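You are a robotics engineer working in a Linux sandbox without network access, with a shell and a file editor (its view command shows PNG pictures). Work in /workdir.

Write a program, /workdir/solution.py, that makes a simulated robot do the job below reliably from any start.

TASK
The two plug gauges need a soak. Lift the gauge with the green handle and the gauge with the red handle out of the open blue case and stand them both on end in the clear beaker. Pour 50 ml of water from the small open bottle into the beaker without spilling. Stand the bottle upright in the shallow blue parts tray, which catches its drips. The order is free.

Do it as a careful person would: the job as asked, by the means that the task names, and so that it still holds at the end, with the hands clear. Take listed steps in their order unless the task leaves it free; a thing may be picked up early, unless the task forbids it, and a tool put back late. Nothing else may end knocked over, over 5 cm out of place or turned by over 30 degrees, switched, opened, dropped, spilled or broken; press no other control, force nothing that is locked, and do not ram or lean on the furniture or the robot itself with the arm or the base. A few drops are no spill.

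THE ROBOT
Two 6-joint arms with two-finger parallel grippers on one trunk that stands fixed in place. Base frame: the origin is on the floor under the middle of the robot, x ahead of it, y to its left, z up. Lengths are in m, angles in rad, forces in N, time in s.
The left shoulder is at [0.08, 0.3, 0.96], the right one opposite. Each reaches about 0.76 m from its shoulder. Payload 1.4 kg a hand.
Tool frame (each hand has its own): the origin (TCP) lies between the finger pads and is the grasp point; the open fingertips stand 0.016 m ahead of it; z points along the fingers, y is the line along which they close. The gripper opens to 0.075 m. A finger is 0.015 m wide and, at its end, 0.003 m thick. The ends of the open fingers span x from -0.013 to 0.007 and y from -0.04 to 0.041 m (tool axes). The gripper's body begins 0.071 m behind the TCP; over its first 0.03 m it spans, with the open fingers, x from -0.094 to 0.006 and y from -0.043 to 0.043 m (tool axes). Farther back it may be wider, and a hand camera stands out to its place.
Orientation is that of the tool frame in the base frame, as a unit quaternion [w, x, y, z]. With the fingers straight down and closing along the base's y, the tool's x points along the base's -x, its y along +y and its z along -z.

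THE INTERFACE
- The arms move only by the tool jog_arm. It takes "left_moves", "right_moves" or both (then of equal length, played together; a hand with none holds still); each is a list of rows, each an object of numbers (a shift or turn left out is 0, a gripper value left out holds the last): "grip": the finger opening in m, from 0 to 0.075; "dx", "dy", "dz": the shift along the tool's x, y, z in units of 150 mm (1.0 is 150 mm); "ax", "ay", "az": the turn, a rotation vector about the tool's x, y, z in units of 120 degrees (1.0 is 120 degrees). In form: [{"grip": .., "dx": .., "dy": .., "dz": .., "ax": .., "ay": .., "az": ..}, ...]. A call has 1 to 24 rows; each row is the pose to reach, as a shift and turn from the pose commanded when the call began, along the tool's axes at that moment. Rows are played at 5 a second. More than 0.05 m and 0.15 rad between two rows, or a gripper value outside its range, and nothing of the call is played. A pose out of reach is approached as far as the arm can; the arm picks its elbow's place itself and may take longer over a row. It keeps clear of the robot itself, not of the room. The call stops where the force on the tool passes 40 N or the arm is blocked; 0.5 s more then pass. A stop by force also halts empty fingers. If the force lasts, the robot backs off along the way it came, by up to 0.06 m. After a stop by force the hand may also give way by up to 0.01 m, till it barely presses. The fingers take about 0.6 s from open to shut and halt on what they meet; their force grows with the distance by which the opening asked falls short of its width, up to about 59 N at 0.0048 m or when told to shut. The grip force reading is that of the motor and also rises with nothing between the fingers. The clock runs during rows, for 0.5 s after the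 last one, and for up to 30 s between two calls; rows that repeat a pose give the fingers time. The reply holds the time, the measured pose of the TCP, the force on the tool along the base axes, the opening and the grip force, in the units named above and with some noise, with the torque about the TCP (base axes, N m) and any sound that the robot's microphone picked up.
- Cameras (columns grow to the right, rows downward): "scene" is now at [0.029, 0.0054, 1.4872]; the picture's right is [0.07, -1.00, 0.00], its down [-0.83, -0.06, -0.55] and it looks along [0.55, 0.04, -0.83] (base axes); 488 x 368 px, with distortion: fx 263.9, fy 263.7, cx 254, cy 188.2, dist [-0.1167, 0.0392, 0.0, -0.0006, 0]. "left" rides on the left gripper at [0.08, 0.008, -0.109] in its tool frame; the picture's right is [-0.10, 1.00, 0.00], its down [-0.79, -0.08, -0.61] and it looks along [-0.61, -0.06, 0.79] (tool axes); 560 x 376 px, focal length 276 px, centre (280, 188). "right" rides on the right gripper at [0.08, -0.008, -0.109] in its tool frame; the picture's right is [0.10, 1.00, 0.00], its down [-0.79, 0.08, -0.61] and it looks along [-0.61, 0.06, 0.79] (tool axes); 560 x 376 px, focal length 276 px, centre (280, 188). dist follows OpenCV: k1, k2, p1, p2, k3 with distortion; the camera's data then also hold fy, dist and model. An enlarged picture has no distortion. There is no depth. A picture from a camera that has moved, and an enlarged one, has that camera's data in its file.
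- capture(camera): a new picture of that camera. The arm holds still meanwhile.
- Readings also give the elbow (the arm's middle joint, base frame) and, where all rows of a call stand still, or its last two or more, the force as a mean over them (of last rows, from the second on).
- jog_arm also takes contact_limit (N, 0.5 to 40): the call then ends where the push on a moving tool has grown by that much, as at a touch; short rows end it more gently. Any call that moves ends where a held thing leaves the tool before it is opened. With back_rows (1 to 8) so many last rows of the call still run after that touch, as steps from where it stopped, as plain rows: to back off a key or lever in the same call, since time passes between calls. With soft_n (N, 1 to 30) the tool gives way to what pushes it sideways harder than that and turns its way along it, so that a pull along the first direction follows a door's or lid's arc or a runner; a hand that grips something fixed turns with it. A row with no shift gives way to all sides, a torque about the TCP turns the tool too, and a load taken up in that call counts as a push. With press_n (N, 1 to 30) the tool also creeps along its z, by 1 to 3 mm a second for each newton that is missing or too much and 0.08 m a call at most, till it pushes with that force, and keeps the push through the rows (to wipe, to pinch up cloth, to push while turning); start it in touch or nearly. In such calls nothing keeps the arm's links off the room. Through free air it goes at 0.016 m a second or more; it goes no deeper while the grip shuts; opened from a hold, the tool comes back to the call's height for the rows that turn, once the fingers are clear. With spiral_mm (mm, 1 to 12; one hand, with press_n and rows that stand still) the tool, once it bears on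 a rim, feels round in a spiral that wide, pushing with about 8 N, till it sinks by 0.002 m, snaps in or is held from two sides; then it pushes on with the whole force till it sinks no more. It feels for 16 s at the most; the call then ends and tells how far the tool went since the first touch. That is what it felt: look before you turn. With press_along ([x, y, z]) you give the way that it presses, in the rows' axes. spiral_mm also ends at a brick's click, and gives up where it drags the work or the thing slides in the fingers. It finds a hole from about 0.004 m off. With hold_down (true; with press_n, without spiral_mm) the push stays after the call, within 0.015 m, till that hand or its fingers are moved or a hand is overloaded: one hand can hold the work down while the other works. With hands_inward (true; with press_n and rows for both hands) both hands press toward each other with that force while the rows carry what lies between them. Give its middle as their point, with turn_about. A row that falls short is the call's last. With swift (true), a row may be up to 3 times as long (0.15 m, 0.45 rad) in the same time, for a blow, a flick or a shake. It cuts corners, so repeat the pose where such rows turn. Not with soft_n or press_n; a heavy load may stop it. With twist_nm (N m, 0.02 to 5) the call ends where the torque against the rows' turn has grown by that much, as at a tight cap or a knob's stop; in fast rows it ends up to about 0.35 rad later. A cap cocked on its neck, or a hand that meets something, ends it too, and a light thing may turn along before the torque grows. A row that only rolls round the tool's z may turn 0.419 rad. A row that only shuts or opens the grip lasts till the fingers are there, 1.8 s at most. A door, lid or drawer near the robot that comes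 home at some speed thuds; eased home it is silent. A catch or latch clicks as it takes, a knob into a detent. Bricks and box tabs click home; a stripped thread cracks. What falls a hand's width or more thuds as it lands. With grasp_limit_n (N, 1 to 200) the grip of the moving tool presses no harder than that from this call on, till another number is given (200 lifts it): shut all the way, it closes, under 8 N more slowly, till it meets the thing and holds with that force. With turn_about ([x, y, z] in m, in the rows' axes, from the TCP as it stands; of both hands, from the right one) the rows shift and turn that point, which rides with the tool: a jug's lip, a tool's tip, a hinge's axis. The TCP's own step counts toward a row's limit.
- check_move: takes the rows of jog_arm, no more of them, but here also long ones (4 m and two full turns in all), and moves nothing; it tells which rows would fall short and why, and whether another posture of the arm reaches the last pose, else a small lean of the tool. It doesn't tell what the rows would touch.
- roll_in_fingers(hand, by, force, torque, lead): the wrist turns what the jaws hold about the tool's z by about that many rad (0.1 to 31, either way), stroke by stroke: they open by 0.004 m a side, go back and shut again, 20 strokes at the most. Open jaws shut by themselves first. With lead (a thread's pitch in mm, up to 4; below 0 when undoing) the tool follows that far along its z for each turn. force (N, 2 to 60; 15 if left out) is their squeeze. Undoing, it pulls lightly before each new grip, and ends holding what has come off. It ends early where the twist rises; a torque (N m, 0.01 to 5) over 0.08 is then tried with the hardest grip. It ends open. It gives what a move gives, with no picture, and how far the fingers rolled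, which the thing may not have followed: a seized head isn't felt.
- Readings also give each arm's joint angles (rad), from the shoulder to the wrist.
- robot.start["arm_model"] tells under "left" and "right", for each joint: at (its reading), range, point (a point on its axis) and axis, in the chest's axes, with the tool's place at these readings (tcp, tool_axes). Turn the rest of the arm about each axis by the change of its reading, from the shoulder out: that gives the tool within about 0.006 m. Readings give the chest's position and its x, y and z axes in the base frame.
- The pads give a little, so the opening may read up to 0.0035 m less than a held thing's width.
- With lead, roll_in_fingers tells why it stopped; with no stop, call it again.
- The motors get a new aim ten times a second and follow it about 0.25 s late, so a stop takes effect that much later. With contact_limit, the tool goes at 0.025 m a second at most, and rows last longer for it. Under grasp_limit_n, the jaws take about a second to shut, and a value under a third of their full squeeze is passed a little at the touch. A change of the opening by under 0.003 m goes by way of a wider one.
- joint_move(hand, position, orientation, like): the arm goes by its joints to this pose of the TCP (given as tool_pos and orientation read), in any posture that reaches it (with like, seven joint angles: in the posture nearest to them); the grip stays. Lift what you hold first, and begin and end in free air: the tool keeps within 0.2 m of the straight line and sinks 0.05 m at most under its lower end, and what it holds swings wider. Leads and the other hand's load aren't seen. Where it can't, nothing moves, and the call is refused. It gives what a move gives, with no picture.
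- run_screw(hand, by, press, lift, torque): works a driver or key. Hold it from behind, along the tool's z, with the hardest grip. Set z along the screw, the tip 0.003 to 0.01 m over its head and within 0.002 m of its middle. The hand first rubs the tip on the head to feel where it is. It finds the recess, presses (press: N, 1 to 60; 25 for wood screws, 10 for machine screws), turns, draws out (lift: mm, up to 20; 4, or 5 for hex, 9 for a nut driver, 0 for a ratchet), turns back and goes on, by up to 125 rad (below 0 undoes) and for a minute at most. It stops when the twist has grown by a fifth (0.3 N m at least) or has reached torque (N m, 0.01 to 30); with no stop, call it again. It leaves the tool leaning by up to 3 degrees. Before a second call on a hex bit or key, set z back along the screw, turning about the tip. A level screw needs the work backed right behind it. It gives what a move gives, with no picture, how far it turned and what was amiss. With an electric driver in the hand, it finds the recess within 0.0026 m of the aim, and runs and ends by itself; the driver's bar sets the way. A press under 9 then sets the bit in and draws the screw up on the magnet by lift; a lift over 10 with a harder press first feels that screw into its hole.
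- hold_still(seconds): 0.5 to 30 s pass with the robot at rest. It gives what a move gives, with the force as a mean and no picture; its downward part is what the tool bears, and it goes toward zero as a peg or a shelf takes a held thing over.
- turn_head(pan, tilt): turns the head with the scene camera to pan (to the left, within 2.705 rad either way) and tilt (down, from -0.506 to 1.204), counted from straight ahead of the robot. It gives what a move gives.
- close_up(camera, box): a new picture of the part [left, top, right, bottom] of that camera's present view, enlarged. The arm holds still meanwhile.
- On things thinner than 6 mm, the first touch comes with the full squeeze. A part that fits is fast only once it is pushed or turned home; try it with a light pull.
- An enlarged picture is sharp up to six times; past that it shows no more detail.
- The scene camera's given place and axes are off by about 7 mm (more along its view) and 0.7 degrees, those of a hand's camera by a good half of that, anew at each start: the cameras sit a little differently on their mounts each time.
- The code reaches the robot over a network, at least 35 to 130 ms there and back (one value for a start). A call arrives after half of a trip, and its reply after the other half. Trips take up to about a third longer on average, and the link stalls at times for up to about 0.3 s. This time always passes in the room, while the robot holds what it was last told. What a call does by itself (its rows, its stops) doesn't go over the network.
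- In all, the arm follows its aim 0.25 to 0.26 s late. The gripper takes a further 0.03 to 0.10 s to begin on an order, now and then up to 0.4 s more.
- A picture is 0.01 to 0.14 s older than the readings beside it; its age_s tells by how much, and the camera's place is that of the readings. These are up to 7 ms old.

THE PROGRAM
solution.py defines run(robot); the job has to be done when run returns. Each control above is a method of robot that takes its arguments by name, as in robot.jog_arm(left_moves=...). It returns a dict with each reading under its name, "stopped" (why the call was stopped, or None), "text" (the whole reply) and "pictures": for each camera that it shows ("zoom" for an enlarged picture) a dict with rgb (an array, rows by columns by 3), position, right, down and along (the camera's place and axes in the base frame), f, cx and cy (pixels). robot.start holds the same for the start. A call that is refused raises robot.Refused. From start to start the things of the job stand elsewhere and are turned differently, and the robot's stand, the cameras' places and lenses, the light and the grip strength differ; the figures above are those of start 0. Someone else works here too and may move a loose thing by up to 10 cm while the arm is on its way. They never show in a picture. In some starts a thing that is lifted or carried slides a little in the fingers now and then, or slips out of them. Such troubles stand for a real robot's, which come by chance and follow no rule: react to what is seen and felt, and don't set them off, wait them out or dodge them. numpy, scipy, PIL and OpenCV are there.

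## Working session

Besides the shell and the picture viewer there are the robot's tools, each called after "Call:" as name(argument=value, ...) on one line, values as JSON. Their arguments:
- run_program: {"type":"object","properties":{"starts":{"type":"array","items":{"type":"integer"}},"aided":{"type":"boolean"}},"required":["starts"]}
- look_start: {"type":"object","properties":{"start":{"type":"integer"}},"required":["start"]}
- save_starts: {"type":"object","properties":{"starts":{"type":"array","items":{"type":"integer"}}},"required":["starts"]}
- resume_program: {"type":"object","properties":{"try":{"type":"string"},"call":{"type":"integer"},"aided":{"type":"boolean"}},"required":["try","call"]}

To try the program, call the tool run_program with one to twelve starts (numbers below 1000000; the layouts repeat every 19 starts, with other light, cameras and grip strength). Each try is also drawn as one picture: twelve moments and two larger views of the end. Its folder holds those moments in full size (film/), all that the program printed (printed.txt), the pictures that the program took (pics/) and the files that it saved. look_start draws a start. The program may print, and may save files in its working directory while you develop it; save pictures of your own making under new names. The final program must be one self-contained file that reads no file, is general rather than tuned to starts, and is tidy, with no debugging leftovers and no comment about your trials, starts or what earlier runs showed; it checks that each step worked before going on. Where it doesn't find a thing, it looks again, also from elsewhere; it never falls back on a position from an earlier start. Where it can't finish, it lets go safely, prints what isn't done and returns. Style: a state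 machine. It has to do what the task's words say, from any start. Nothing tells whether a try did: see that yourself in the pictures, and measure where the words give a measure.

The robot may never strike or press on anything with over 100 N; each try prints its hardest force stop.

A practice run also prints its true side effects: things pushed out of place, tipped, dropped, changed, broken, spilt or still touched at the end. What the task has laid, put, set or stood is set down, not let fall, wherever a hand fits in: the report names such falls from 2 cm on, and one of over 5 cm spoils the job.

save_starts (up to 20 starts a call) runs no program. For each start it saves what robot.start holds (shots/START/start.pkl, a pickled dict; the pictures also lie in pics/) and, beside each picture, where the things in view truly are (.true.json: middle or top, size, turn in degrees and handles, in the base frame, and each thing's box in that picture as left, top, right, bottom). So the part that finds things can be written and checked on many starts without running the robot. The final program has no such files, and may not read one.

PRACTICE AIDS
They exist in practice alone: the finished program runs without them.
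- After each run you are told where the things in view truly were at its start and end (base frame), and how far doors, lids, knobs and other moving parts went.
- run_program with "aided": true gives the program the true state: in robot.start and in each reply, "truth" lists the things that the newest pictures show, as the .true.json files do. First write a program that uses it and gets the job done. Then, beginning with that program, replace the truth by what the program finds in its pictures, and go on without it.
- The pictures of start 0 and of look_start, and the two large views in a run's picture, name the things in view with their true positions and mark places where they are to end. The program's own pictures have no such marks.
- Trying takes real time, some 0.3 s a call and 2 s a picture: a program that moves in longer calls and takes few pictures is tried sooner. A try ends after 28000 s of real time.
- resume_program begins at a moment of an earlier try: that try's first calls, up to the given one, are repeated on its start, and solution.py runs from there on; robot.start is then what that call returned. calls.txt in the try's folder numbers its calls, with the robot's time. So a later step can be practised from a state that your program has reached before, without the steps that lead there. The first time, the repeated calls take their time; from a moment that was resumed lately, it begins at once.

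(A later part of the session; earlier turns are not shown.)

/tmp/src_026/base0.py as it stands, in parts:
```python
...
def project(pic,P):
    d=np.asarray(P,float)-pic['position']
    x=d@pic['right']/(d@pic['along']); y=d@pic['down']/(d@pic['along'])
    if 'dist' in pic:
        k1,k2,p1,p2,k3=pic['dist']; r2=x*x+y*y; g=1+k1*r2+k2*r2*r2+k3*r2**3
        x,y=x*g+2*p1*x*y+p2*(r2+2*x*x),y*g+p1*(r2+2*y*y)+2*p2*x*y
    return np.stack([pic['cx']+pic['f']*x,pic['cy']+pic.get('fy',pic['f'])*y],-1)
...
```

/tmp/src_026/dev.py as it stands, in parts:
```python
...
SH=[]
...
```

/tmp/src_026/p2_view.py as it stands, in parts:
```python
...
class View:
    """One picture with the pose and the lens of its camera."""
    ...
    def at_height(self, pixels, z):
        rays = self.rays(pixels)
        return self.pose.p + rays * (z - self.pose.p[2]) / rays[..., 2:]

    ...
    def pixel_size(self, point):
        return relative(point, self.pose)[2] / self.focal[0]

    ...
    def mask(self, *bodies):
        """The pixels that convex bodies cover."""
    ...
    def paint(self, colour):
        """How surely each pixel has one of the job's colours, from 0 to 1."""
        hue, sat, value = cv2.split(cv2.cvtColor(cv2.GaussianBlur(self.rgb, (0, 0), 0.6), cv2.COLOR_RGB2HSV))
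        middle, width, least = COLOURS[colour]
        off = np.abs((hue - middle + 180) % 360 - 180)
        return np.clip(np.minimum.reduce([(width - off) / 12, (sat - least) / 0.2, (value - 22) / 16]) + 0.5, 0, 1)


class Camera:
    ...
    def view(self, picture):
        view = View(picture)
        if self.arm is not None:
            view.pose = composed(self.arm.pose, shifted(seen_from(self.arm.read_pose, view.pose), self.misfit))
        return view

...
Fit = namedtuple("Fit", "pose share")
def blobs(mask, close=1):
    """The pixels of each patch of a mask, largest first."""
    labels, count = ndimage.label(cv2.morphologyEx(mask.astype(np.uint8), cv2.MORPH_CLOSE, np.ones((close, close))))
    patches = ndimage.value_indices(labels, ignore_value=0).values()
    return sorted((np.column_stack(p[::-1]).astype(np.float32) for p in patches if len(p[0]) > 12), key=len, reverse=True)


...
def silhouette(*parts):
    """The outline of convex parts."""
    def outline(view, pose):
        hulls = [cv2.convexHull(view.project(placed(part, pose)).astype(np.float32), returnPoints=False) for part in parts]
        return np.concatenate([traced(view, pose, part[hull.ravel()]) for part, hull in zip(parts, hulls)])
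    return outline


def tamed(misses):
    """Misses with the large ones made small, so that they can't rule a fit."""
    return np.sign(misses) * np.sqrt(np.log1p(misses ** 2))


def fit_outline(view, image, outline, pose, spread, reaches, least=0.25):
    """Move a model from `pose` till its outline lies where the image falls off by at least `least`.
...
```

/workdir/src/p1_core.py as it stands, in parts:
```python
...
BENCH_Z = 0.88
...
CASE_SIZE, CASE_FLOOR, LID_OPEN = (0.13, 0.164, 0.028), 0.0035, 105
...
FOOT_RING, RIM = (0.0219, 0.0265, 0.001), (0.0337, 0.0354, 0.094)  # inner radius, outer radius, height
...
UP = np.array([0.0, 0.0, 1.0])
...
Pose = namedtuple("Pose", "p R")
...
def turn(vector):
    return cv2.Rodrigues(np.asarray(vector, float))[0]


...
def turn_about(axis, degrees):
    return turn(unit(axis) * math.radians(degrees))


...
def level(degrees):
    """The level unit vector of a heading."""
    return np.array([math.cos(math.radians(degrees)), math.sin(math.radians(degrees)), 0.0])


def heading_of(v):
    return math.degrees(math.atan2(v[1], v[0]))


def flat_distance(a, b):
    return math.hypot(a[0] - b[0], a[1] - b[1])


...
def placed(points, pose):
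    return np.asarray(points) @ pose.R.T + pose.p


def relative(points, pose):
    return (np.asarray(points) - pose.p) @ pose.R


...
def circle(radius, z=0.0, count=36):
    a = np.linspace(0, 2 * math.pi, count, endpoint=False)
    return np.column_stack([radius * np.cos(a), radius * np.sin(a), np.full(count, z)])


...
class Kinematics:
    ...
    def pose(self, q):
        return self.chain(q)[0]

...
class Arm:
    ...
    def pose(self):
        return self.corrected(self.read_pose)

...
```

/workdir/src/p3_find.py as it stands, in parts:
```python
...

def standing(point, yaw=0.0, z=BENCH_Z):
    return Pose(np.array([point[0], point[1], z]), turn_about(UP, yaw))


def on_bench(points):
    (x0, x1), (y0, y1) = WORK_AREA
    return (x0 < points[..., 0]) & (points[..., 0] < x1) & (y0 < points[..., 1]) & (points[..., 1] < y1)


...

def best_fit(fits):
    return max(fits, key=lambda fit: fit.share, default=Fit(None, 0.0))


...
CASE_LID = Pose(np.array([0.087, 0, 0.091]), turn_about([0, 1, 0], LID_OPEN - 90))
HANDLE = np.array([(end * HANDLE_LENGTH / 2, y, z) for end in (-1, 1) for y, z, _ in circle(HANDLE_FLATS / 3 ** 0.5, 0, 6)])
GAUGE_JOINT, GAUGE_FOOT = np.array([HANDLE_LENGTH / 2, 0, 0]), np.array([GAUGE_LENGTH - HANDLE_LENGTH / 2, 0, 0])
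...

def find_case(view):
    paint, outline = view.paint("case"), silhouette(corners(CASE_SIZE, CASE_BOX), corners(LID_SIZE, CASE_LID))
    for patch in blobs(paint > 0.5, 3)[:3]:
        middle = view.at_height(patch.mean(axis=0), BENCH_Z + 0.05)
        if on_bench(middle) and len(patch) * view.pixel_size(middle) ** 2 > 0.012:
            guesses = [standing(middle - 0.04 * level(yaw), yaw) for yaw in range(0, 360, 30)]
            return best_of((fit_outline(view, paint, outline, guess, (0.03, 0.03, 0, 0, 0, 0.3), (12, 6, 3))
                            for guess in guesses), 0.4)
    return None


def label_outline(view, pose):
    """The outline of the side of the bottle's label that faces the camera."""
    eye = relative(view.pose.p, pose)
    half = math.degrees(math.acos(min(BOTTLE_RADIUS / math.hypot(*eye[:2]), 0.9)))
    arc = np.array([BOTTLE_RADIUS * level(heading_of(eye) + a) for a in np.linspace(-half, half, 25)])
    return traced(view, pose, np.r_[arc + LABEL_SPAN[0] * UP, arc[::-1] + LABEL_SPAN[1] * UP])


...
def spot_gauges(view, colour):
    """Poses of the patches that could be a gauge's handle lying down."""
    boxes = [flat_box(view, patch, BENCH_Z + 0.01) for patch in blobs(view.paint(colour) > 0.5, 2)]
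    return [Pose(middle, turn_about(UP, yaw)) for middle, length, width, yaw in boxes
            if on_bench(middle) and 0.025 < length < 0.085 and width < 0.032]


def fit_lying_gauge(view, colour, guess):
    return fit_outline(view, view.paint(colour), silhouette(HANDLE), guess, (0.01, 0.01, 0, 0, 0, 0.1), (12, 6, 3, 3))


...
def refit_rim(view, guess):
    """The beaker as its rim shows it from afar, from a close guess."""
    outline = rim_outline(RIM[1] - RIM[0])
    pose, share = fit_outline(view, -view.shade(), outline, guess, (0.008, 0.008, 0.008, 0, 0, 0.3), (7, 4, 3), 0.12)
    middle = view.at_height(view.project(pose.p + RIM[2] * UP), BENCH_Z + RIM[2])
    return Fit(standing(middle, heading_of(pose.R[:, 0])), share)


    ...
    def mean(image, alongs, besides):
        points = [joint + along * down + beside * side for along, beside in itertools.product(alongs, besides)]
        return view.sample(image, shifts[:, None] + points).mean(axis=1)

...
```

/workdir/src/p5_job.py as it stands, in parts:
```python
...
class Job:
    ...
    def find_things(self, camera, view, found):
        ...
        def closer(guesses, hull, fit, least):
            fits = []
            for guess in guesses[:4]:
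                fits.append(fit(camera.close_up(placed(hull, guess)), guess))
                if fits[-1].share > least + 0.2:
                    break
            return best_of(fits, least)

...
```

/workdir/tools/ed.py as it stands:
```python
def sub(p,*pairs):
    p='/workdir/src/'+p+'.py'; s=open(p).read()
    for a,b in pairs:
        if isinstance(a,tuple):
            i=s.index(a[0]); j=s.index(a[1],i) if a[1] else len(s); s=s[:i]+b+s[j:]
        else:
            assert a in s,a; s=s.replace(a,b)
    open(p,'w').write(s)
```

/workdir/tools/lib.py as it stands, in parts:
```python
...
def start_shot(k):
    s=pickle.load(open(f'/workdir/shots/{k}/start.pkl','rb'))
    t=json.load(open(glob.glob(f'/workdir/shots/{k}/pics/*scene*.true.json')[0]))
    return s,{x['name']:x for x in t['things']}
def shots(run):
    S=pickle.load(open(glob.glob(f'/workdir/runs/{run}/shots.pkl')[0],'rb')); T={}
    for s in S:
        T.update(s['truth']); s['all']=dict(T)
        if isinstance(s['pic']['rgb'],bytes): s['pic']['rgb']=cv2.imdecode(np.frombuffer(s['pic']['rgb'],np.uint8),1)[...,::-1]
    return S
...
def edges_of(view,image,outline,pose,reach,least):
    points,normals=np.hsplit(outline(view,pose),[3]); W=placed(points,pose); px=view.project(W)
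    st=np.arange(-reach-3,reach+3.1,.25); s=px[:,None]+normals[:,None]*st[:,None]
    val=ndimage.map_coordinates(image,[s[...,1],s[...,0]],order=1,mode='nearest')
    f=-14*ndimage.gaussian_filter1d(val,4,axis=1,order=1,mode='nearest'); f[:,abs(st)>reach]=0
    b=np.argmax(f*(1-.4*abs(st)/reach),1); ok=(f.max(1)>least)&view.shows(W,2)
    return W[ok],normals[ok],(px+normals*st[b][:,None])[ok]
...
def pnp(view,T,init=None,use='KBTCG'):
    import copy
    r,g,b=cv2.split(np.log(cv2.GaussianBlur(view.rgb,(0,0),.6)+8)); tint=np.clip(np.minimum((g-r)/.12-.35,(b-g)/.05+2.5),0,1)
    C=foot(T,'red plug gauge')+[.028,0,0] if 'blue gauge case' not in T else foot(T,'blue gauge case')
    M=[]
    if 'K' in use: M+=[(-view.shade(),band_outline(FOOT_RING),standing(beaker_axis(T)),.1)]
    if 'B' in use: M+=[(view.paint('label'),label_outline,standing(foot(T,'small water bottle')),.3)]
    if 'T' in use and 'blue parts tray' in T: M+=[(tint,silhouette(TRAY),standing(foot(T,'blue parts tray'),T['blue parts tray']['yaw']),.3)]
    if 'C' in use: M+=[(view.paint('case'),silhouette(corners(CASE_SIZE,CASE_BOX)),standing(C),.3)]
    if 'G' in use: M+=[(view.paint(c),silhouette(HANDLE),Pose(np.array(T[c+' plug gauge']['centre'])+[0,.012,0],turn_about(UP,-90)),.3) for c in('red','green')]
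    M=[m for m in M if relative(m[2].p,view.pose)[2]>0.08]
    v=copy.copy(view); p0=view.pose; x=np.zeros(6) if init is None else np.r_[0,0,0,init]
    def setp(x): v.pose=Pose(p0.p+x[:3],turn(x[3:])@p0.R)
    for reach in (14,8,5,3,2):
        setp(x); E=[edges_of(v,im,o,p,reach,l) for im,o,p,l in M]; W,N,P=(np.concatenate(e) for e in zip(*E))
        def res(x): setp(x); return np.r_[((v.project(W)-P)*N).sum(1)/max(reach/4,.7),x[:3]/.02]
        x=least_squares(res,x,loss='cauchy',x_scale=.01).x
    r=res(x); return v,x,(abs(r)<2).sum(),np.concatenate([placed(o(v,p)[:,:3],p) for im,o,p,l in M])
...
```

View /workdir/view/a.png

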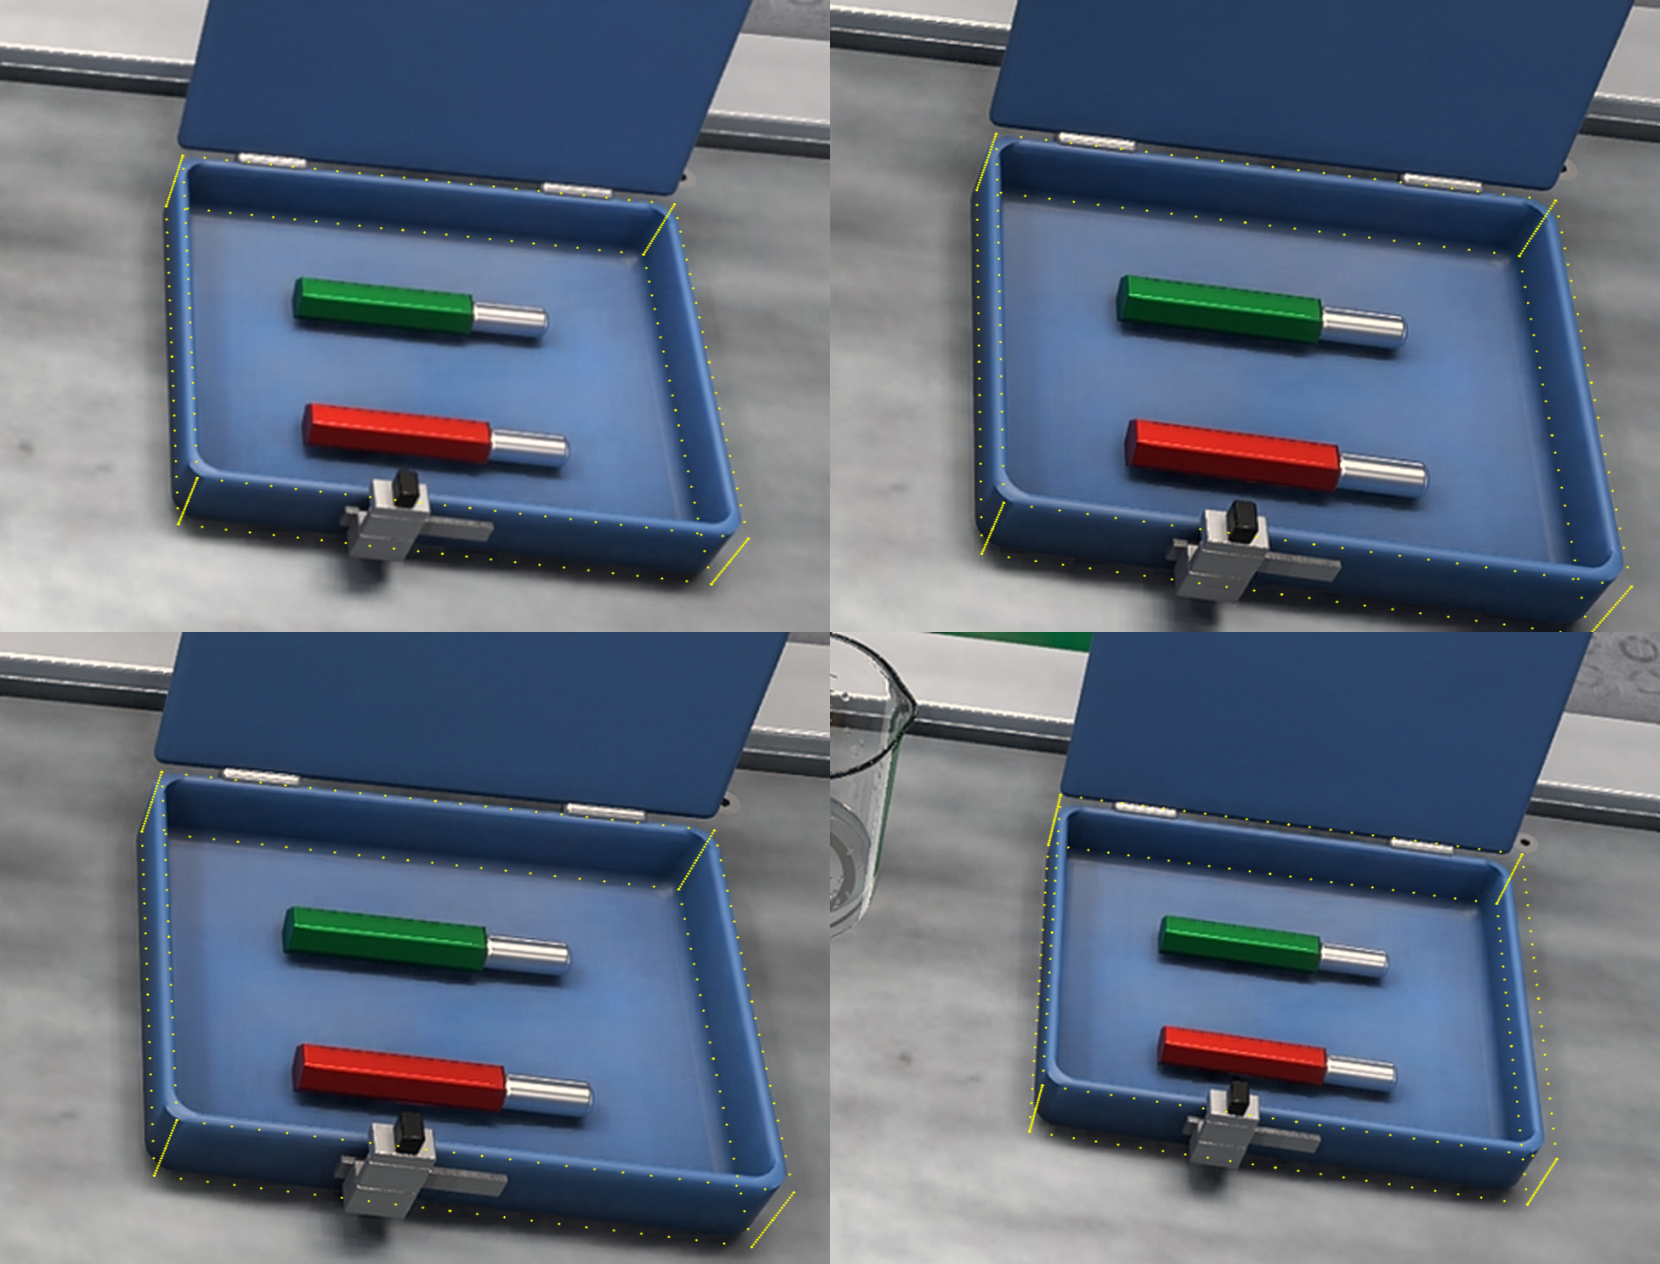

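```bash
cd /workdir && cat > /tmp/w6.py <<'E'
exec(open('/workdir/tools/lib.py').read())
import copy
D=pickle.load(open('/tmp/caseviews.pkl','rb'))
def rounded(hx,hy,r,z0,z1):
    c=circle(r,0,16); c=c+np.sign(np.round(circle(1,0,16)@turn_about(UP,1).T,6))*[hx-r,hy-r,0]
    return np.r_[c+z0*UP,c+z1*UP]
def model(m):
    hx,hy,r,lx,lz,ll,lw,lt=m
    box=rounded(hx,hy,r,0.001,0.027)
    lid=placed(rounded(ll,lw,0.006,-lt,lt)@turn_about([0,1,0],90).T,Pose(np.array([lx,0,lz]),turn_about([0,1,0],15)))
    return box,lid
m0=np.array([.065,.082,.009,.0865,.0895,.065,.082,.003]); ms=np.array([.003,.003,.002,.004,.004,.004,.003,.002])
V=[]
for run,w,z1,z2 in D:
    T=z2['all']; c=np.array(T['red plug gauge']['centre'])
    V.append(([View(w['pic']),View(z2['pic'])],c))
for vs,c in V:
    for v in vs: v.p0=v.pose; v.im={k:v.paint(k) for k in ('case','red','green')}
X=np.zeros((len(V),6)); m=m0.copy()
for k,(vs,c) in enumerate(V):
    v=vs[1]; f=best_fit(fit_lying_gauge(v,'red',standing(p.p,heading_of(p.R[:,0]),.89)) for p in spot_gauges(v,'red'))
    X[k,:3]=-(f.pose.p-(c+[0,.013,0]))
def setp(vs,x,c):
    for v in vs: v.pose=Pose(c+turn(x[3:])@(v.p0.p+x[:3]-c),turn(x[3:])@v.p0.R)
for reach in (5,3,2,2):
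    E=[]
    parts=model(m)
    for k,(vs,c) in enumerate(V):
        setp(vs,X[k],c); case=standing(c+[.028,0,0]); e=[]
        for j,v in enumerate(vs):
            rr=reach*(1 if j==0 else 3)
            for pi,part in enumerate(parts):
                if j==1 and pi==1: continue
                hull=cv2.convexHull(v.project(placed(part,case)).astype(np.float32),returnPoints=False).ravel()
                W,N,P=edges_of(v,v.im['case'],silhouette(part),case,rr,.3)
                # express as hull-segment weights
                L=relative(W,case); A=part[hull]; B=np.roll(A,-1,0); t=np.clip(((L[:,None]-A)*(B-A)).sum(2)/np.maximum(((B-A)**2).sum(1),1e-12),0,1)
                d=np.linalg.norm(A+t[...,None]*(B-A)-L[:,None],axis=2); b=d.argmin(1); t=t[np.arange(len(b)),b]
                keep=~((L[:,0]>.055)&(abs(L[:,2]-.028)<.008)&(abs(L[:,1])<.075))
                e.append((j,pi,hull[b][keep],np.roll(hull,-1)[b][keep],t[keep],N[keep],P[keep]))
            if j==1:
                for col,dx in (('red',0),('green',.05)):
                    W,N,P=edges_of(v,v.im[col],silhouette(HANDLE),Pose(c+[dx,.013,0],turn_about(UP,-90)),rr,.3); e.append((j,None,W,None,None,N,P))
        E.append(e)
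    def res_k(k,x,parts):
        vs,c=V[k]; setp(vs,x,c); case=standing(c+[.028,0,0]); out=[x[:3]/.012,x[3:]/.012]
        for j,pi,a,b,t,N,P in E[k]:
            W=a if pi is None else placed(parts[pi][a]*(1-t[:,None])+parts[pi][b]*t[:,None],case)
            out.append(tamed(((vs[j].project(W)-P)*N).sum(1)/(1,2)[j]))
        return np.concatenate(out)
    def res(p):
        parts=model(m0+p[:8]*ms); return np.concatenate([p[:8]]+[res_k(k,p[8+6*k:14+6*k]*.01,parts) for k in range(len(V))])
    n=[len(res_k(k,X[k],parts)) for k in range(len(V))]; Sp=np.zeros((8+sum(n),8+6*len(V)),bool); Sp[:,:8]=1; o=8
    for k,nn in enumerate(n): Sp[o:o+nn,8+6*k:14+6*k]=1; o+=nn
    s=least_squares(res,np.r_[(m-m0)/ms,X.ravel()*100],jac_sparsity=Sp,max_nfev=20); m=m0+s.x[:8]*ms; X=s.x[8:].reshape(-1,6)*.01
    print(reach,(m*1e3).round(1),np.median(abs(s.fun)))
print((X*1e3).round(1))
E
time python /tmp/w6.py
```

```text
5 [63.2 82.7  8.8 88.  86.3 63.4 81.8  3.2] 0.22534990022512627
3 [63.2 82.8  8.6 88.1 86.4 63.3 82.   2.6] 0.173128013541747
2 [63.2 82.8  8.6 88.1 86.4 63.2 82.   2.5] 0.1304001856324425
2 [63.2 82.8  8.6 88.1 86.4 63.2 82.1  2.5] 0.126968421610169
[[-12.5  -0.1  -0.7  -5.5  17.6 -22.7]
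 [  6.7   4.   -2.2 -15.8  19.5  -4.9]
 [ -0.1  12.6  -4.   -5.4  23.9 -10.8]
 [ -3.6   5.3  16.7 -21.8  13.2   6.9]
 [ -5.7  -0.1  17.5  -9.   16.9  -4.5]
 [ -7.6  -4.9  15.  -12.2  14.5 -12. ]
 [ -5.5  18.6  -0.4  -0.9  18.3   1.5]
 [ -9.    3.7   7.2 -18.6  25.1  -3.2]
 [ -9.7  -6.7   7.   -5.1  12.3 -12.6]
 [ -7.4  10.6  17.9  -9.5  11.1  -9.3]
 [  7.   14.1   1.8  -2.7   5.8  -5. ]
 [ -9.9   2.8  10.2  -6.4  18.3  -4.4]
 [-12.6   0.1  -0.7  -5.4  17.8 -22.2]
 [ -8.3  -1.9   2.5 -17.7  24.2  -9.5]
 [  1.5  -8.3  12.8 -21.   21.3  -1.6]
 [-13.2  -0.2  18.4  -8.6  11.4  -3.1]
 [-10.3  -7.4  25.6  -4.7  13.1 -11.5]
 [-13.8   2.1   1.5  -9.6  23.5  -6.4]
 [ -2.4   7.2   6.9  -9.8  22.3  -8.6]
 [ -8.1   2.8  15.2  -6.1  25.3 -11.9]
 [  3.4   1.2  21.  -16.6   3.   -5.5]
 [-16.5  12.    7.7  -3.   22.2  -8.2]
 [-12.6   0.4  -2.9  -8.4  24.7 -13.8]
 [ -9.3  -1.8  -1.1  -7.   25.  -16.4]]
real	0m15.185s
user	0m14.434s
sys	0m1.184s
```

```bash
cd /workdir && sed -i 's|return np.concatenate(\[p\[:8\]\]+|return np.concatenate([p[:8],p[8:].reshape(-1,6).mean(0)*60]+|; s|Sp=np.zeros((8+sum(n),8+6\*len(V)),bool); Sp\[:,:8\]=1; o=8|Sp=np.zeros((14+sum(n),8+6*len(V)),bool); Sp[:,:8]=1; Sp[8:14]=1; o=14|' /tmp/w6.py && time python /tmp/w6.py
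```

```text
5 [62.8 81.5  8.5 85.4 86.9 62.4 80.7  2.4] 0.2783403072479585
3 [62.8 81.5  8.3 85.6 86.9 62.4 80.8  2.1] 0.24462034665137153
2 [62.8 81.5  8.3 85.8 86.7 62.3 80.9  2. ] 0.2400378425044965
2 [62.8 81.5  8.3 85.9 86.7 62.2 81.   2. ] 0.24294656092607309
[[ -7.   -2.9  -8.5   4.5   0.4 -13.4]
 [ 11.8   1.1  -9.9  -5.5   2.1   3. ]
 [  6.    9.4 -11.9   4.    7.1  -2.8]
 [  2.7   3.    8.3 -12.4  -4.2  15.3]
 [  0.6  -2.4   9.    0.6  -1.4   3.7]
 [ -1.1  -7.2   6.4  -1.7  -4.4  -2.8]
 [  0.8  16.1  -8.7   8.2   0.6   9.6]
 [ -2.7   1.3  -1.   -8.8   7.1   4.8]
 [ -4.1  -8.2  -1.1   5.3  -5.7  -4.3]
 [ -0.2   7.3   9.2  -1.3  -5.8  -1. ]
 [ 13.3  12.3  -6.7   6.1 -12.3   3.1]
 [ -4.5   1.4   2.4   2.6   0.7   2.7]
 [ -7.1  -2.9  -8.5   5.    0.4 -12.9]
 [ -2.   -4.1  -5.7  -8.7   6.5  -2. ]
 [  7.8 -10.5   4.4 -10.9   2.8   6.8]
 [ -6.7  -1.7   9.9   0.6  -5.7   4.9]
 [ -3.   -8.9  16.7   4.5  -5.4  -3.2]
 [ -7.4  -0.2  -6.6  -0.6   5.9   1.1]
 [  3.8   4.9  -1.4  -0.1   3.7  -1. ]
 [ -1.4   1.1   6.4   3.7   5.5  -3.7]
 [  8.6  -1.7  13.   -6.7 -14.7   3.1]
 [-11.1   9.    0.    8.1   5.2   0.9]
 [ -6.1  -2.6 -11.2   0.8   7.6  -5.7]
 [ -3.   -4.   -9.2   1.9   6.6  -8.9]]
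real	1m34.902s
user	1m34.060s
sys	0m1.250s
```

```bash
cd /workdir && cp -r src /tmp/src_029 && python - <<'E'
exec(open('/workdir/tools/ed.py').read())
sub('p3_find',
(('def find_case(view):','def label_outline'),'''def fit_case(view, guess):
    paint, outline = view.paint("case"), silhouette(*CASE_SHAPE)
    pose = fit_outline(view, paint, outline, guess, (0.02, 0.02, 0.008, 0, 0, 0.2), (12, 6, 3, 2)).pose
    return at_bench_height(view, pose, 0.012)


def find_case(view):
    """The pose in which the open case best covers a patch of its colour; None if it covers none well."""
    paint, fits = view.paint("case"), []

    def cover(pose, patch):
        covered = view.mask(*(placed(part, pose) for part in CASE_SHAPE))
        return Fit(pose, 2 * covered[tuple(patch.T.astype(int)[::-1])].sum() / (covered.sum() + len(patch)))

    for patch in blobs(paint > 0.5, 3)[:3]:
        middle = view.at_height(patch.mean(axis=0), BENCH_Z + 0.052)
        if on_bench(middle) and len(patch) * view.pixel_size(middle) ** 2 > 0.012:
            guesses = [cover(standing(middle - 0.045 * level(yaw), yaw), patch) for yaw in range(0, 360, 20)]
            fits += [cover(fit_case(view, guess.pose), patch) for guess in sorted(guesses, key=lambda fit: fit.share)[-3:]]
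    return best_of(fits, 0.8)


'''),
('''HANDLE = np.array([(end''','''CASE_SHAPE = (rounded_plate(0.126, 0.163, 0.0085, (0.001, 0.027)),
              placed(rounded_plate(0.125, 0.162, 0.006, (-0.002, 0.002)), Pose((0.086, 0, 0.0867), turn_about([0, 1, 0], LID_OPEN))))
HANDLE = np.array([(end'''),
('''def standing(point''','''def rounded_plate(length, width, radius, faces):
    rim = circle(1, 0, 16) @ turn_about(UP, 180 / 16)
    rim = radius * rim + np.sign(rim) * [length / 2 - radius, width / 2 - radius, 0]
    return np.concatenate([rim + z * UP for z in faces])


def standing(point'''),
('''def best_fit(fits)''','''def at_bench_height(view, pose, height):
    """A pose stood on the bench so that a point at some height over its foot stays where the view shows it."""
    return standing(view.at_height(view.project(pose.p + height * UP), BENCH_Z + height), heading_of(pose.R[:, 0]))


def best_fit(fits)'''),
('''    middle = view.at_height(view.project(pose.p + RIM[2] * UP), BENCH_Z + RIM[2])
    return Fit(standing(middle, heading_of(pose.R[:, 0])), share)''','''    return Fit(at_bench_height(view, pose, RIM[2]), share)'''))
E
cat > /tmp/w7.py <<'E'
exec(open('/workdir/tools/lib.py').read())
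D=pickle.load(open('/tmp/caseviews.pkl','rb'))
_b=best_of
def best_of(f,l):
    f=list(f); global SH; SH=sorted(round(x.share,2) for x in f); return _b(f,l)
for run,w,z1,z2 in D:
    T=z2['all']; c=np.array(T['red plug gauge']['centre']); v=View(z2['pic'])
    f=best_fit(fit_lying_gauge(v,'red',standing(p.p,heading_of(p.R[:,0]),.89)) for p in spot_gauges(v,'red'))
    off=f.pose.p-(c+[0,.013,0]); t=time.time(); k=find_case(View(w['pic'])); t=time.time()-t
    print(run,k and ((k.p-c-[.028,0,0]-off)*1e3).round(1)[:2],k and round(heading_of(k.R[:,0])-(heading_of(f.pose.R[:,0])%180-90),1),SH,round(t,2))
E
python /tmp/w7.py
```

```text
028_start33 [2.6 0.9] -0.3 [np.float64(0.92), np.float64(0.92), np.float64(0.92)] 0.25
028_start34 [1.4 0.7] -0.4 [np.float64(0.93), np.float64(0.93), np.float64(0.93)] 0.25
028_start35 [1.6 0.5] -0.2 [np.float64(0.94), np.float64(0.94), np.float64(0.94)] 0.25
028_start36 [0.6 0.1] -0.3 [np.float64(0.9), np.float64(0.9), np.float64(0.9)] 0.24
028_start37 [0.5 0.6] -0.7 [np.float64(0.91), np.float64(0.91), np.float64(0.91)] 0.25
028_start38 [1.1 1.1] -0.3 [np.float64(0.91), np.float64(0.91), np.float64(0.91)] 0.25
028_start39 [1.7 0.4] -0.2 [np.float64(0.93), np.float64(0.93), np.float64(0.93)] 0.24
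028_start40 [0.6 0.8] -0.3 [np.float64(0.93), np.float64(0.94), np.float64(0.94)] 0.26
028_start41 [1.2 1. ] -0.2 [np.float64(0.91), np.float64(0.92), np.float64(0.92)] 0.24
028_start42 [-0.1  0.6] -1.5 [np.float64(0.92), np.float64(0.92), np.float64(0.92)] 0.26
028_start43 [1.  0.5] -0.1 [np.float64(0.93), np.float64(0.93), np.float64(0.93)] 0.26
028_start47 [1.1 0.6] -0.2 [np.float64(0.91), np.float64(0.91), np.float64(0.91)] 0.24
029_start33 [2.4 1.1] -0.3 [np.float64(0.92), np.float64(0.92), np.float64(0.92)] 0.25
029_start44 [1.8 0.7] -0.1 [np.float64(0.94), np.float64(0.94), np.float64(0.94)] 0.27
029_start45 [1.1 0.5] -0.3 [np.float64(0.92), np.float64(0.92), np.float64(0.92)] 0.25
029_start46 [1.3 0.5] -0.4 [np.float64(0.88), np.float64(0.88), np.float64(0.88)] 0.25
029_start48 [1.  0.9] 0.1 [np.float64(0.89), np.float64(0.89), np.float64(0.89)] 0.26
029_start49 [1.9 0.7] -0.4 [np.float64(0.92), np.float64(0.92), np.float64(0.92)] 0.25
029_start50 [1.6 0.9] -0.2 [np.float64(0.93), np.float64(0.93), np.float64(0.93)] 0.25
029_start51 [1.7 0.9] -0.3 [np.float64(0.91), np.float64(0.91), np.float64(0.91)] 0.25
029_start52 [0.9 0.3] -0.4 [np.float64(0.89), np.float64(0.89), np.float64(0.89)] 0.25
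029_start53 [1.  0.3] -0.4 [np.float64(0.93), np.float64(0.93), np.float64(0.93)] 0.25
029_start54 [2.  0.9] -0.5 [np.float64(0.94), np.float64(0.94), np.float64(0.94)] 0.24
029_start55 [2.1 1.1] -0.2 [np.float64(0.94), np.float64(0.94), np.float64(0.94)] 0.25
```

```bash
cd /workdir && python - <<'E'
exec(open('/workdir/tools/ed.py').read())
sub('p3_find',
('''    paint, fits = view.paint("case"), []

    def cover''','''    def cover'''),
('''    for patch in blobs(paint > 0.5, 3)[:3]:
        middle = view.at_height(patch.mean(axis=0), BENCH_Z + 0.052)''','''    fits = []
    for patch in blobs(ndimage.binary_fill_holes(view.paint("case") > 0.5), 3)[:3]:
        middle = view.at_height(patch.mean(axis=0), BENCH_Z + 0.052)'''),
('return best_of(fits, 0.8)','return best_of(fits, 0.75)'),
(('CASE_SHAPE = (','HANDLE = np.array([(end'),'''CASE_SHAPE = (rounded_plate(0.126, 0.163, 0.0085, (0.001, 0.027)) + [0.001, 0, 0],
              placed(rounded_plate(0.125, 0.162, 0.006, (-0.002, 0.002)) @ turn_about([0, -1, 0], 90), CASE_LID) - 0.004 * UP)
'''))
E
cat > /tmp/w8.py <<'E'
exec(open('/workdir/tools/lib.py').read())
_b=best_of
def best_of(f,l):
    f=list(f); global SH; SH=max([x.share for x in f],default=0); return _b(f,l)
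out=[]
for r in sorted(glob.glob('/workdir/runs/02[0-9]_*')):
    run=os.path.basename(r)
    if not os.path.exists(r+'/shots.pkl'): continue
    S=shots(run); W=[s for s in S if s['tag']=='survey' and s['cam']=='scene' and not s['zoom']]
    if not W: continue
    row=[]
    for s in (W[0],W[-1]):
        k=find_case(View(s['pic'])); T=s['all']
        c=np.array(T['blue gauge case']['centre']) if 'blue gauge case' in T else np.full(3,np.nan)
        row.append((SH,np.nan if k is None else flat_distance(k.p,c)*1e3,np.nan if k is None else heading_of(k.R[:,0])))
    out.append(row)
    if min(x[0] for x in row)<0.9 or max(abs(x[2]) for x in row)>3 or max(x[1] for x in row)>25: print(run,np.round(row,2).tolist())
print(len(out),np.nanpercentile(np.array(out).reshape(-1,3),[0,5,50,95,100],axis=0))
for k in sorted(os.listdir('/workdir/shots')):
    s,T=start_shot(k); p=find_case(View(s['pictures']['scene'])); print(k,round(SH,2),p and round(heading_of(p.R[:,0]),1),end=' | ')
E
time python /tmp/w8.py; python /tmp/w7.py | cut -c1-30 | tr '\n' ' '
```

```text
028_start33 [[0.95, 14.06, 0.82], [0.97, 14.18, 14.42]]
029_start44 [[0.95, 7.48, -0.59], [0.97, 7.49, -7.42]]
50 [[ 0.9024  0.8906 -7.4245]
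 [ 0.9245  3.057  -1.6218]
 [ 0.9545 11.0915 -0.2316]
 [ 0.9821 19.718   0.4399]
 [ 0.9831 21.0767 14.4224]]
0 0.96 -0.0 | 1 0.95 0.3 | 10 0.93 -1.2 | 11 0.93 -1.0 | 12 0.95 -0.4 | 13 0.96 0.2 | 14 0.95 -0.1 | 15 0.93 -0.2 | 16 0.96 -0.1 | 17 0.95 -0.6 | 18 0.94 -0.2 | 2 0.93 -0.3 | 3 0.93 0.1 | 4 0.92 0.3 | 5 0.93 -0.6 | 6 0.95 0.2 | 7 0.96 -1.3 | 8 0.94 0.3 | 9 0.95 -0.0 | 028_start33 [1.5 0.9] -0.3 [np 028_start34 [0.3 0.7] -0.4 [np 028_start35 [0.5 0.5] -0.2 [np 028_start36 [-0.5  0.2] -0.3 [ 028_start37 [-0.6  0.6] -0.7 [ 028_start38 [0.  1.1] -0.3 [np 028_start39 [0.6 0.4] -0.2 [np 028_start40 [-0.6  0.8] -0.2 [ 028_start41 [0.1 1. ] -0.2 [np 028_start42 [-1.2  0.7] -1.5 [ 028_start43 [-0.2  0.5] -0.1 [ 028_start47 [0.  0.6] -0.2 [np 029_start33 [1.3 1.1] -0.3 [np 029_start44 [0.7 0.7] -0.1 [np 029_start45 [-0.   0.5] -0.3 [ 029_start46 [0.2 0.6] -0.4 [np 029_start48 [-0.1  0.9] 0.1 [n 029_start49 [0.8 0.8] -0.4 [np 029_start50 [0.5 0.9] -0.2 [np 029_start51 [0.6 0.9] -0.3 [np 029_start52 [-0.2  0.3] -0.4 [ 029_start53 [-0.1  0.3] -0.3 [ 029_start54 [0.9 0.9] -0.4 [np 029_start55 [1.  1.1] -0.1 [np 
real	1m9.299s
user	1m5.052s
sys	0m2.048s
```

```bash
cd /workdir && python - <<'E'
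import glob,re,numpy as np
np.set_printoptions(precision=1,suppress=True,linewidth=200)
mid=[];end=[]
for f in sorted(glob.glob('runs/02[5-9]_*/log.txt')):
    st=None;pick=None
    for l in open(f):
        if '== ' in l: st=l.split('== ')[1].split()[0]
        if 'plan_pick' in l: pick=l
        if 'lower_till_touch True' in l and st=='grip_gauge':
            z=float(re.search(r'at \[(.*?)\]',l).group(1).split()[2]); sty=eval(re.search(r'plan_pick (\(.*?\))',pick).group(1))
            (end if sty[0]<-0.02 else mid).append((z-0.88)*1e3)
print('mid',len(mid),np.percentile(mid,[0,2,10,50,90,95,98,100])); print('end',len(end),np.percentile(end,[0,2,10,50,90,98,100]))
# pour steps
for f in sorted(glob.glob('runs/02[89]_*/log.txt')):
    seq=[];st=None
    for l in open(f):
        if '== ' in l: st=l.split('== ')[1].split()[0]
        m=re.search(r'fit_foot_ring.*ml before (\S+) tilt (\S+)',l)
        if m and st=='pour':
            ml,t=map(float,m.groups())
            if not seq or abs(t-seq[-1][1])>0.15: seq.append((ml,t))
        if m and st=='survey' and seq and seq[-1][1]>0: seq.append((ml,0)); 
        if 'inspect_beaker' in l and seq and seq[-1][1]==0: fin=l.split('ml ')[1].split()[0]; break
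    print(f[5:16],' '.join(f"{b[0]:.0f}@{a[1]:.1f}" for a,b in zip(seq,seq[1:]) if b[0]>0.5),'->',fin)
E
```

```text
Traceback (most recent call last):
  File "<stdin>", line 10, in <module>
TypeError: expected string or bytes-like object, got 'NoneType'
```

```bash
cd /workdir && cat > /tmp/w9.py <<'E'
import glob,re,sys,numpy as np
np.set_printoptions(precision=1,suppress=True,linewidth=200)
mid=[];end=[]
for f in sorted(glob.glob('runs/02[6-9]_*/log.txt')):
    st=None;pick=None
    for l in open(f):
        if '== ' in l: st=l.split('== ')[1].split()[0]
        if 'plan_pick' in l: pick=l
        if 'lower_till_touch True' in l and st=='grip_gauge' and pick:
            z=float(re.search(r'at \[(.*?)\]',l).group(1).split()[2]); sty=eval(re.search(r'plan_pick (\(.*?\))',pick).group(1))
            (end if sty[0]<-0.02 else mid).append((z-0.88)*1e3)
print('mid',len(mid),np.percentile(mid,[0,2,10,50,90,95,98,100])); print('end',len(end),np.percentile(end,[0,2,10,50,90,98,100]))
for f in sorted(glob.glob('runs/'+sys.argv[1]+'_*/log.txt')):
    seq=[];st=None;fin=None
    for l in open(f):
        if '== ' in l: st=l.split('== ')[1].split()[0]
        m=re.search(r'fit_foot_ring.*ml before (\S+) tilt (\S+)',l)
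        if m and st=='pour':
            ml,t=map(float,m.groups())
            if not seq or abs(t-seq[-1][1])>0.15: seq.append((ml,t))
        if m and st=='survey' and seq and seq[-1][1]>0: seq.append((float(m.group(1)),0)); 
        if 'inspect_beaker' in l and seq and seq[-1][1]==0: fin=l.split('ml ')[1].split()[0]; break
    print(f[5:16],' '.join(f"{b[0]:.0f}@{a[1]:.1f}" for a,b in zip(seq,seq[1:]) if b[0]>0.5),'->',fin)
E
python /tmp/w9.py '02[89]'
```

```text
mid 82 [14.7 15.8 16.9 21.5 26.8 31.3 34.7 43.1]
end 72 [12.5 12.9 13.9 17.6 21.2 21.9 24.1]
028_start33 18@88.3 34@90.6 44@92.2 49@92.6 -> 49.3
028_start34 14@84.1 31@86.1 48@88.2 -> 48.1
028_start35 12@88.6 25@90.6 42@92.3 48@93.0 -> 47.6
028_start36 21@88.2 39@90.5 39@90.7 42@91.7 53@92.8 -> 54.8
028_start37 16@90.7 28@92.6 46@94.5 49@94.8 -> 48.2
028_start38 8@86.0 20@88.0 33@90.2 47@91.8 50@92.6 -> 48.9
028_start39 19@88.3 35@90.3 52@92.1 -> 51.2
028_start40 17@86.7 31@88.3 46@90.3 48@90.9 -> 47.3
028_start41 18@86.5 32@88.7 46@90.5 51@91.0 -> 51.0
028_start42 14@86.9 32@88.9 44@90.8 45@91.0 48@91.5 -> 49.2
028_start43 12@84.6 28@86.6 44@88.8 46@89.4 53@90.0 -> 52.2
028_start47 1@81.1 7@85.2 35@87.2 48@88.6 -> 38.3
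029_start33 1@86.6 22@88.5 40@90.7 46@91.6 47@91.8 51@92.2 -> 50.8
029_start44 13@85.2 27@87.3 29@87.1 40@89.2 48@90.1 -> 47.2
029_start45 10@84.0 12@84.2 28@86.5 43@88.7 50@89.3 -> 47.7
029_start46 10@88.9 26@90.8 39@92.7 49@93.8 -> 48.8
029_start48 20@88.4 35@91.0 45@92.1 51@93.0 -> 52.8
029_start49 18@85.1 35@87.3 44@88.3 47@89.0 48@89.2 -> 47.5
029_start50 18@88.5 33@90.7 46@92.6 48@92.8 -> 48.2
029_start51 20@85.0 40@87.3 43@88.1 47@89.0 52@89.4 -> 52.8
029_start52 8@88.5 26@90.6 37@92.5 49@94.2 50@94.0 -> 49.7
029_start53 8@82.8 22@84.8 42@87.1 44@87.5 48@88.1 -> 45.6
029_start54 16@86.3 12@86.5 26@88.3 44@90.3 46@91.2 51@91.7 -> 53.0
029_start55 18@87.0 32@89.0 45@90.6 45@91.1 49@91.6 -> 49.5
```

```bash
cd /workdir && grep -v fit_held_bottle runs/028_start47/log.txt | sed -n '/== tip_bottle/,/== seek_gauge/p' | cut -c1-150 | head -90
```

```text
[13 38s] == tip_bottle pour
[13 38s] plan_pour -145 60 [170.  132.2  94.4  77.7  48.1  38.9  31.8  40.5] stream 21.7
[17 49s] fit_near_foot 0.97 el 45
[17 49s] learn_error [  3.5   2.7 -13.8] [0.6 4.4 0. ] scene off [ 1.6 -1.5  0. ]
[19 54s] likeness 0.71
[19 54s] == pour pour
[20 54s] fit_foot_ring [-1.  -0.7] 0.82 ml before 0.0 tilt 73.2
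[22 59s] fit_foot_ring [-1.  -0.7] 0.84 ml before 0.0 tilt 75.3
[24 63s] fit_foot_ring [-1.  -0.8] 0.76 ml before -0.5 tilt 77.3
[26 67s] fit_foot_ring [-1.  -0.8] 0.76 ml before -1.1 tilt 79.1
[28 72s] fit_foot_ring [-0.9 -0.7] 0.73 ml before -1.0 tilt 81.1
[30 76s] fit_foot_ring [-0.9 -0.7] 0.72 ml before 0.8 tilt 83.2
[32 80s] fit_foot_ring [-0.7 -0.6] 0.61 ml before 0.4 tilt 85.2
[33 82s] fit_foot_ring [-0.6 -0.6] 0.66 ml before 5.4 tilt 85.2
[34 84s] fit_foot_ring [-0.4 -0.7] 0.65 ml before 6.1 tilt 85.2
[36 88s] fit_foot_ring [ 0.3 -0.6] 0.63 ml before 6.7 tilt 87.2
[37 90s] fit_foot_ring [ 1.  -0.2] 0.66 ml before 21.6 tilt 87.2
[38 91s] fit_foot_ring [ 1.  -0.1] 0.67 ml before 28.4 tilt 87.2
[39 93s] fit_foot_ring [ 0.9 -0.3] 0.66 ml before 35.3 tilt 87.2
[40 94s] fit_foot_ring [ 0.9 -0.2] 0.67 ml before 34.5 tilt 87.2
[41 95s] fit_foot_ring [ 1.1 -0.2] 0.67 ml before 34.7 tilt 87.2
[43 99s] fit_foot_ring [ 1.3 -0.3] 0.70 ml before 35.1 tilt 88.6
[44 102s] fit_foot_ring [ 1.6 -0.1] 0.63 ml before 40.2 tilt 88.6
[45 103s] fit_foot_ring [ 1.6 -0.2] 0.62 ml before 43.4 tilt 88.6
[46 104s] fit_foot_ring [ 1.7 -0.1] 0.61 ml before 46.7 tilt 88.6
[47 105s] fit_foot_ring [ 1.7 -0.1] 0.61 ml before 46.7 tilt 88.6
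[48 106s] fit_foot_ring [ 1.8 -0.1] 0.63 ml before 47.0 tilt 88.6
[48 106s] == right_bottle pour
[48 112s] == survey pour
[51 121s] fit_foot_ring [ 1.2 -0.3] 0.78 ml before 47.7 tilt 1.3
[51 121s] inspect_beaker ml 38.3 case [ 0.477 -0.1  ] tray [0.397 0.203] bottle None beaker [0.418 0.073]
[51 121s] == tip_bottle pour
[51 121s] plan_pour -90 30 [170.  132.2  94.4  68.4  38.   31.8  25.1  14.3] stream 18.6
[55 137s] == pour pour
[56 137s] fit_foot_ring [ 1.2 -0.3] 0.79 ml before 38.3 tilt 82.6
[58 142s] fit_foot_ring [ 1.2 -0.3] 0.79 ml before 38.3 tilt 83.8
[59 144s] fit_foot_ring [ 1.2 -0.3] 0.79 ml before 38.1 tilt 83.8
[60 145s] fit_foot_ring [ 1.2 -0.3] 0.79 ml before 38.1 tilt 83.8
[61 147s] fit_foot_ring [ 1.2 -0.3] 0.79 ml before 38.1 tilt 83.8
[62 148s] fit_foot_ring [ 1.2 -0.3] 0.79 ml before 38.1 tilt 83.8
[63 149s] fit_foot_ring [ 1.2 -0.3] 0.79 ml before 38.0 tilt 83.8
[65 153s] fit_foot_ring [ 1.2 -0.3] 0.79 ml before 38.0 tilt 84.7
[66 156s] fit_foot_ring [ 1.2 -0.3] 0.79 ml before 38.1 tilt 84.7
[67 157s] fit_foot_ring [ 1.2 -0.3] 0.79 ml before 38.1 tilt 84.7
[68 158s] fit_foot_ring [ 1.2 -0.3] 0.79 ml before 38.1 tilt 84.7
[69 159s] fit_foot_ring [ 1.2 -0.3] 0.79 ml before 38.1 tilt 84.7
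[70 160s] fit_foot_ring [ 1.2 -0.3] 0.79 ml before 38.1 tilt 84.7
[72 164s] fit_foot_ring [ 1.2 -0.3] 0.79 ml before 38.1 tilt 86.1
[73 167s] fit_foot_ring [ 1.2 -0.3] 0.79 ml before 38.1 tilt 86.0
[74 168s] fit_foot_ring [ 1.2 -0.3] 0.79 ml before 38.1 tilt 86.0
[75 169s] fit_foot_ring [ 1.2 -0.3] 0.79 ml before 38.1 tilt 86.0
[76 170s] fit_foot_ring [ 1.2 -0.3] 0.79 ml before 38.1 tilt 86.0
[77 172s] fit_foot_ring [ 1.2 -0.3] 0.79 ml before 38.1 tilt 86.0
[79 176s] fit_foot_ring [ 1.2 -0.3] 0.79 ml before 38.1 tilt 87.0
[80 178s] fit_foot_ring [ 1.2 -0.3] 0.79 ml before 38.0 tilt 87.0
[81 179s] fit_foot_ring [ 1.1 -0.4] 0.80 ml before 38.1 tilt 87.0
[82 180s] fit_foot_ring [ 1.2 -0.3] 0.79 ml before 38.0 tilt 87.0
[83 182s] fit_foot_ring [ 1.2 -0.3] 0.79 ml before 38.1 tilt 87.1
[84 183s] fit_foot_ring [ 1.2 -0.4] 0.78 ml before 38.1 tilt 87.1
[86 187s] fit_foot_ring [ 1.2 -0.3] 0.78 ml before 38.2 tilt 88.4
[87 189s] fit_foot_ring [ 1.2 -0.3] 0.78 ml before 38.1 tilt 88.4
[88 190s] fit_foot_ring [ 1.2 -0.3] 0.79 ml before 38.1 tilt 88.4
[89 192s] fit_foot_ring [ 1.2 -0.3] 0.79 ml before 38.1 tilt 88.4
[90 193s] fit_foot_ring [ 1.2 -0.3] 0.79 ml before 38.1 tilt 88.4
[91 194s] fit_foot_ring [ 1.2 -0.3] 0.79 ml before 38.1 tilt 88.4
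[93 198s] fit_foot_ring [ 1.2 -0.3] 0.79 ml before 38.1 tilt 89.4
[94 200s] fit_foot_ring [ 1.2 -0.3] 0.79 ml before 38.1 tilt 89.4
[95 202s] fit_foot_ring [ 1.2 -0.3] 0.79 ml before 38.1 tilt 89.4
[96 203s] fit_foot_ring [ 1.2 -0.3] 0.79 ml before 38.1 tilt 89.4
[97 204s] fit_foot_ring [ 1.2 -0.3] 0.79 ml before 38.1 tilt 89.4
[98 205s] fit_foot_ring [ 1.2 -0.3] 0.79 ml before 38.1 tilt 89.4
[100 210s] fit_foot_ring [ 1.2 -0.3] 0.79 ml before 38.1 tilt 90.6
[101 212s] fit_foot_ring [ 1.2 -0.3] 0.79 ml before 38.1 tilt 90.6
[102 213s] fit_foot_ring [ 1.2 -0.3] 0.78 ml before 38.1 tilt 90.6
[103 214s] fit_foot_ring [ 1.2 -0.3] 0.79 ml before 38.0 tilt 90.6
[104 216s] fit_foot_ring [ 1.2 -0.3] 0.79 ml before 38.0 tilt 90.6
[105 217s] fit_foot_ring [ 1.2 -0.3] 0.79 ml before 38.0 tilt 90.6
[107 221s] fit_foot_ring [ 1.8 -0.4] 0.72 ml before 38.1 tilt 91.8
[108 223s] fit_foot_ring [ 1.9 -0.4] 0.71 ml before 48.6 tilt 91.8
[109 224s] fit_foot_ring [ 2.  -0.3] 0.72 ml before 49.5 tilt 91.8
[110 226s] fit_foot_ring [ 1.9 -0.4] 0.71 ml before 50.5 tilt 91.8
[111 227s] fit_foot_ring [ 1.8 -0.3] 0.73 ml before 50.6 tilt 91.8
[112 228s] fit_foot_ring [ 1.8 -0.3] 0.74 ml before 50.6 tilt 91.8
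[112 228s] == right_bottle pour
[112 233s] == survey pour
[115 242s] fit_foot_ring [ 1.9 -0.3] 0.74 ml before 50.4 tilt 1.7
[115 242s] inspect_beaker ml 51.2 case [ 0.477 -0.101] tray [0.397 0.203] bottle None beaker [0.418 0.073]
[115 242s] == stand_bottle stand the bottle
[119 260s] lower_till_touch True at [0.3947 0.2066 0.9612] lag -4.2 pressing [-1.2  0.3  4.6] steps [ 3.2  1.2  5.6  3.   1.2  3.6  0.3 -0.   0.1]
[120 261s] set_gap left 0.0749 short [-1.   0.5  3.8] beaker [0.416  0.0743]
```

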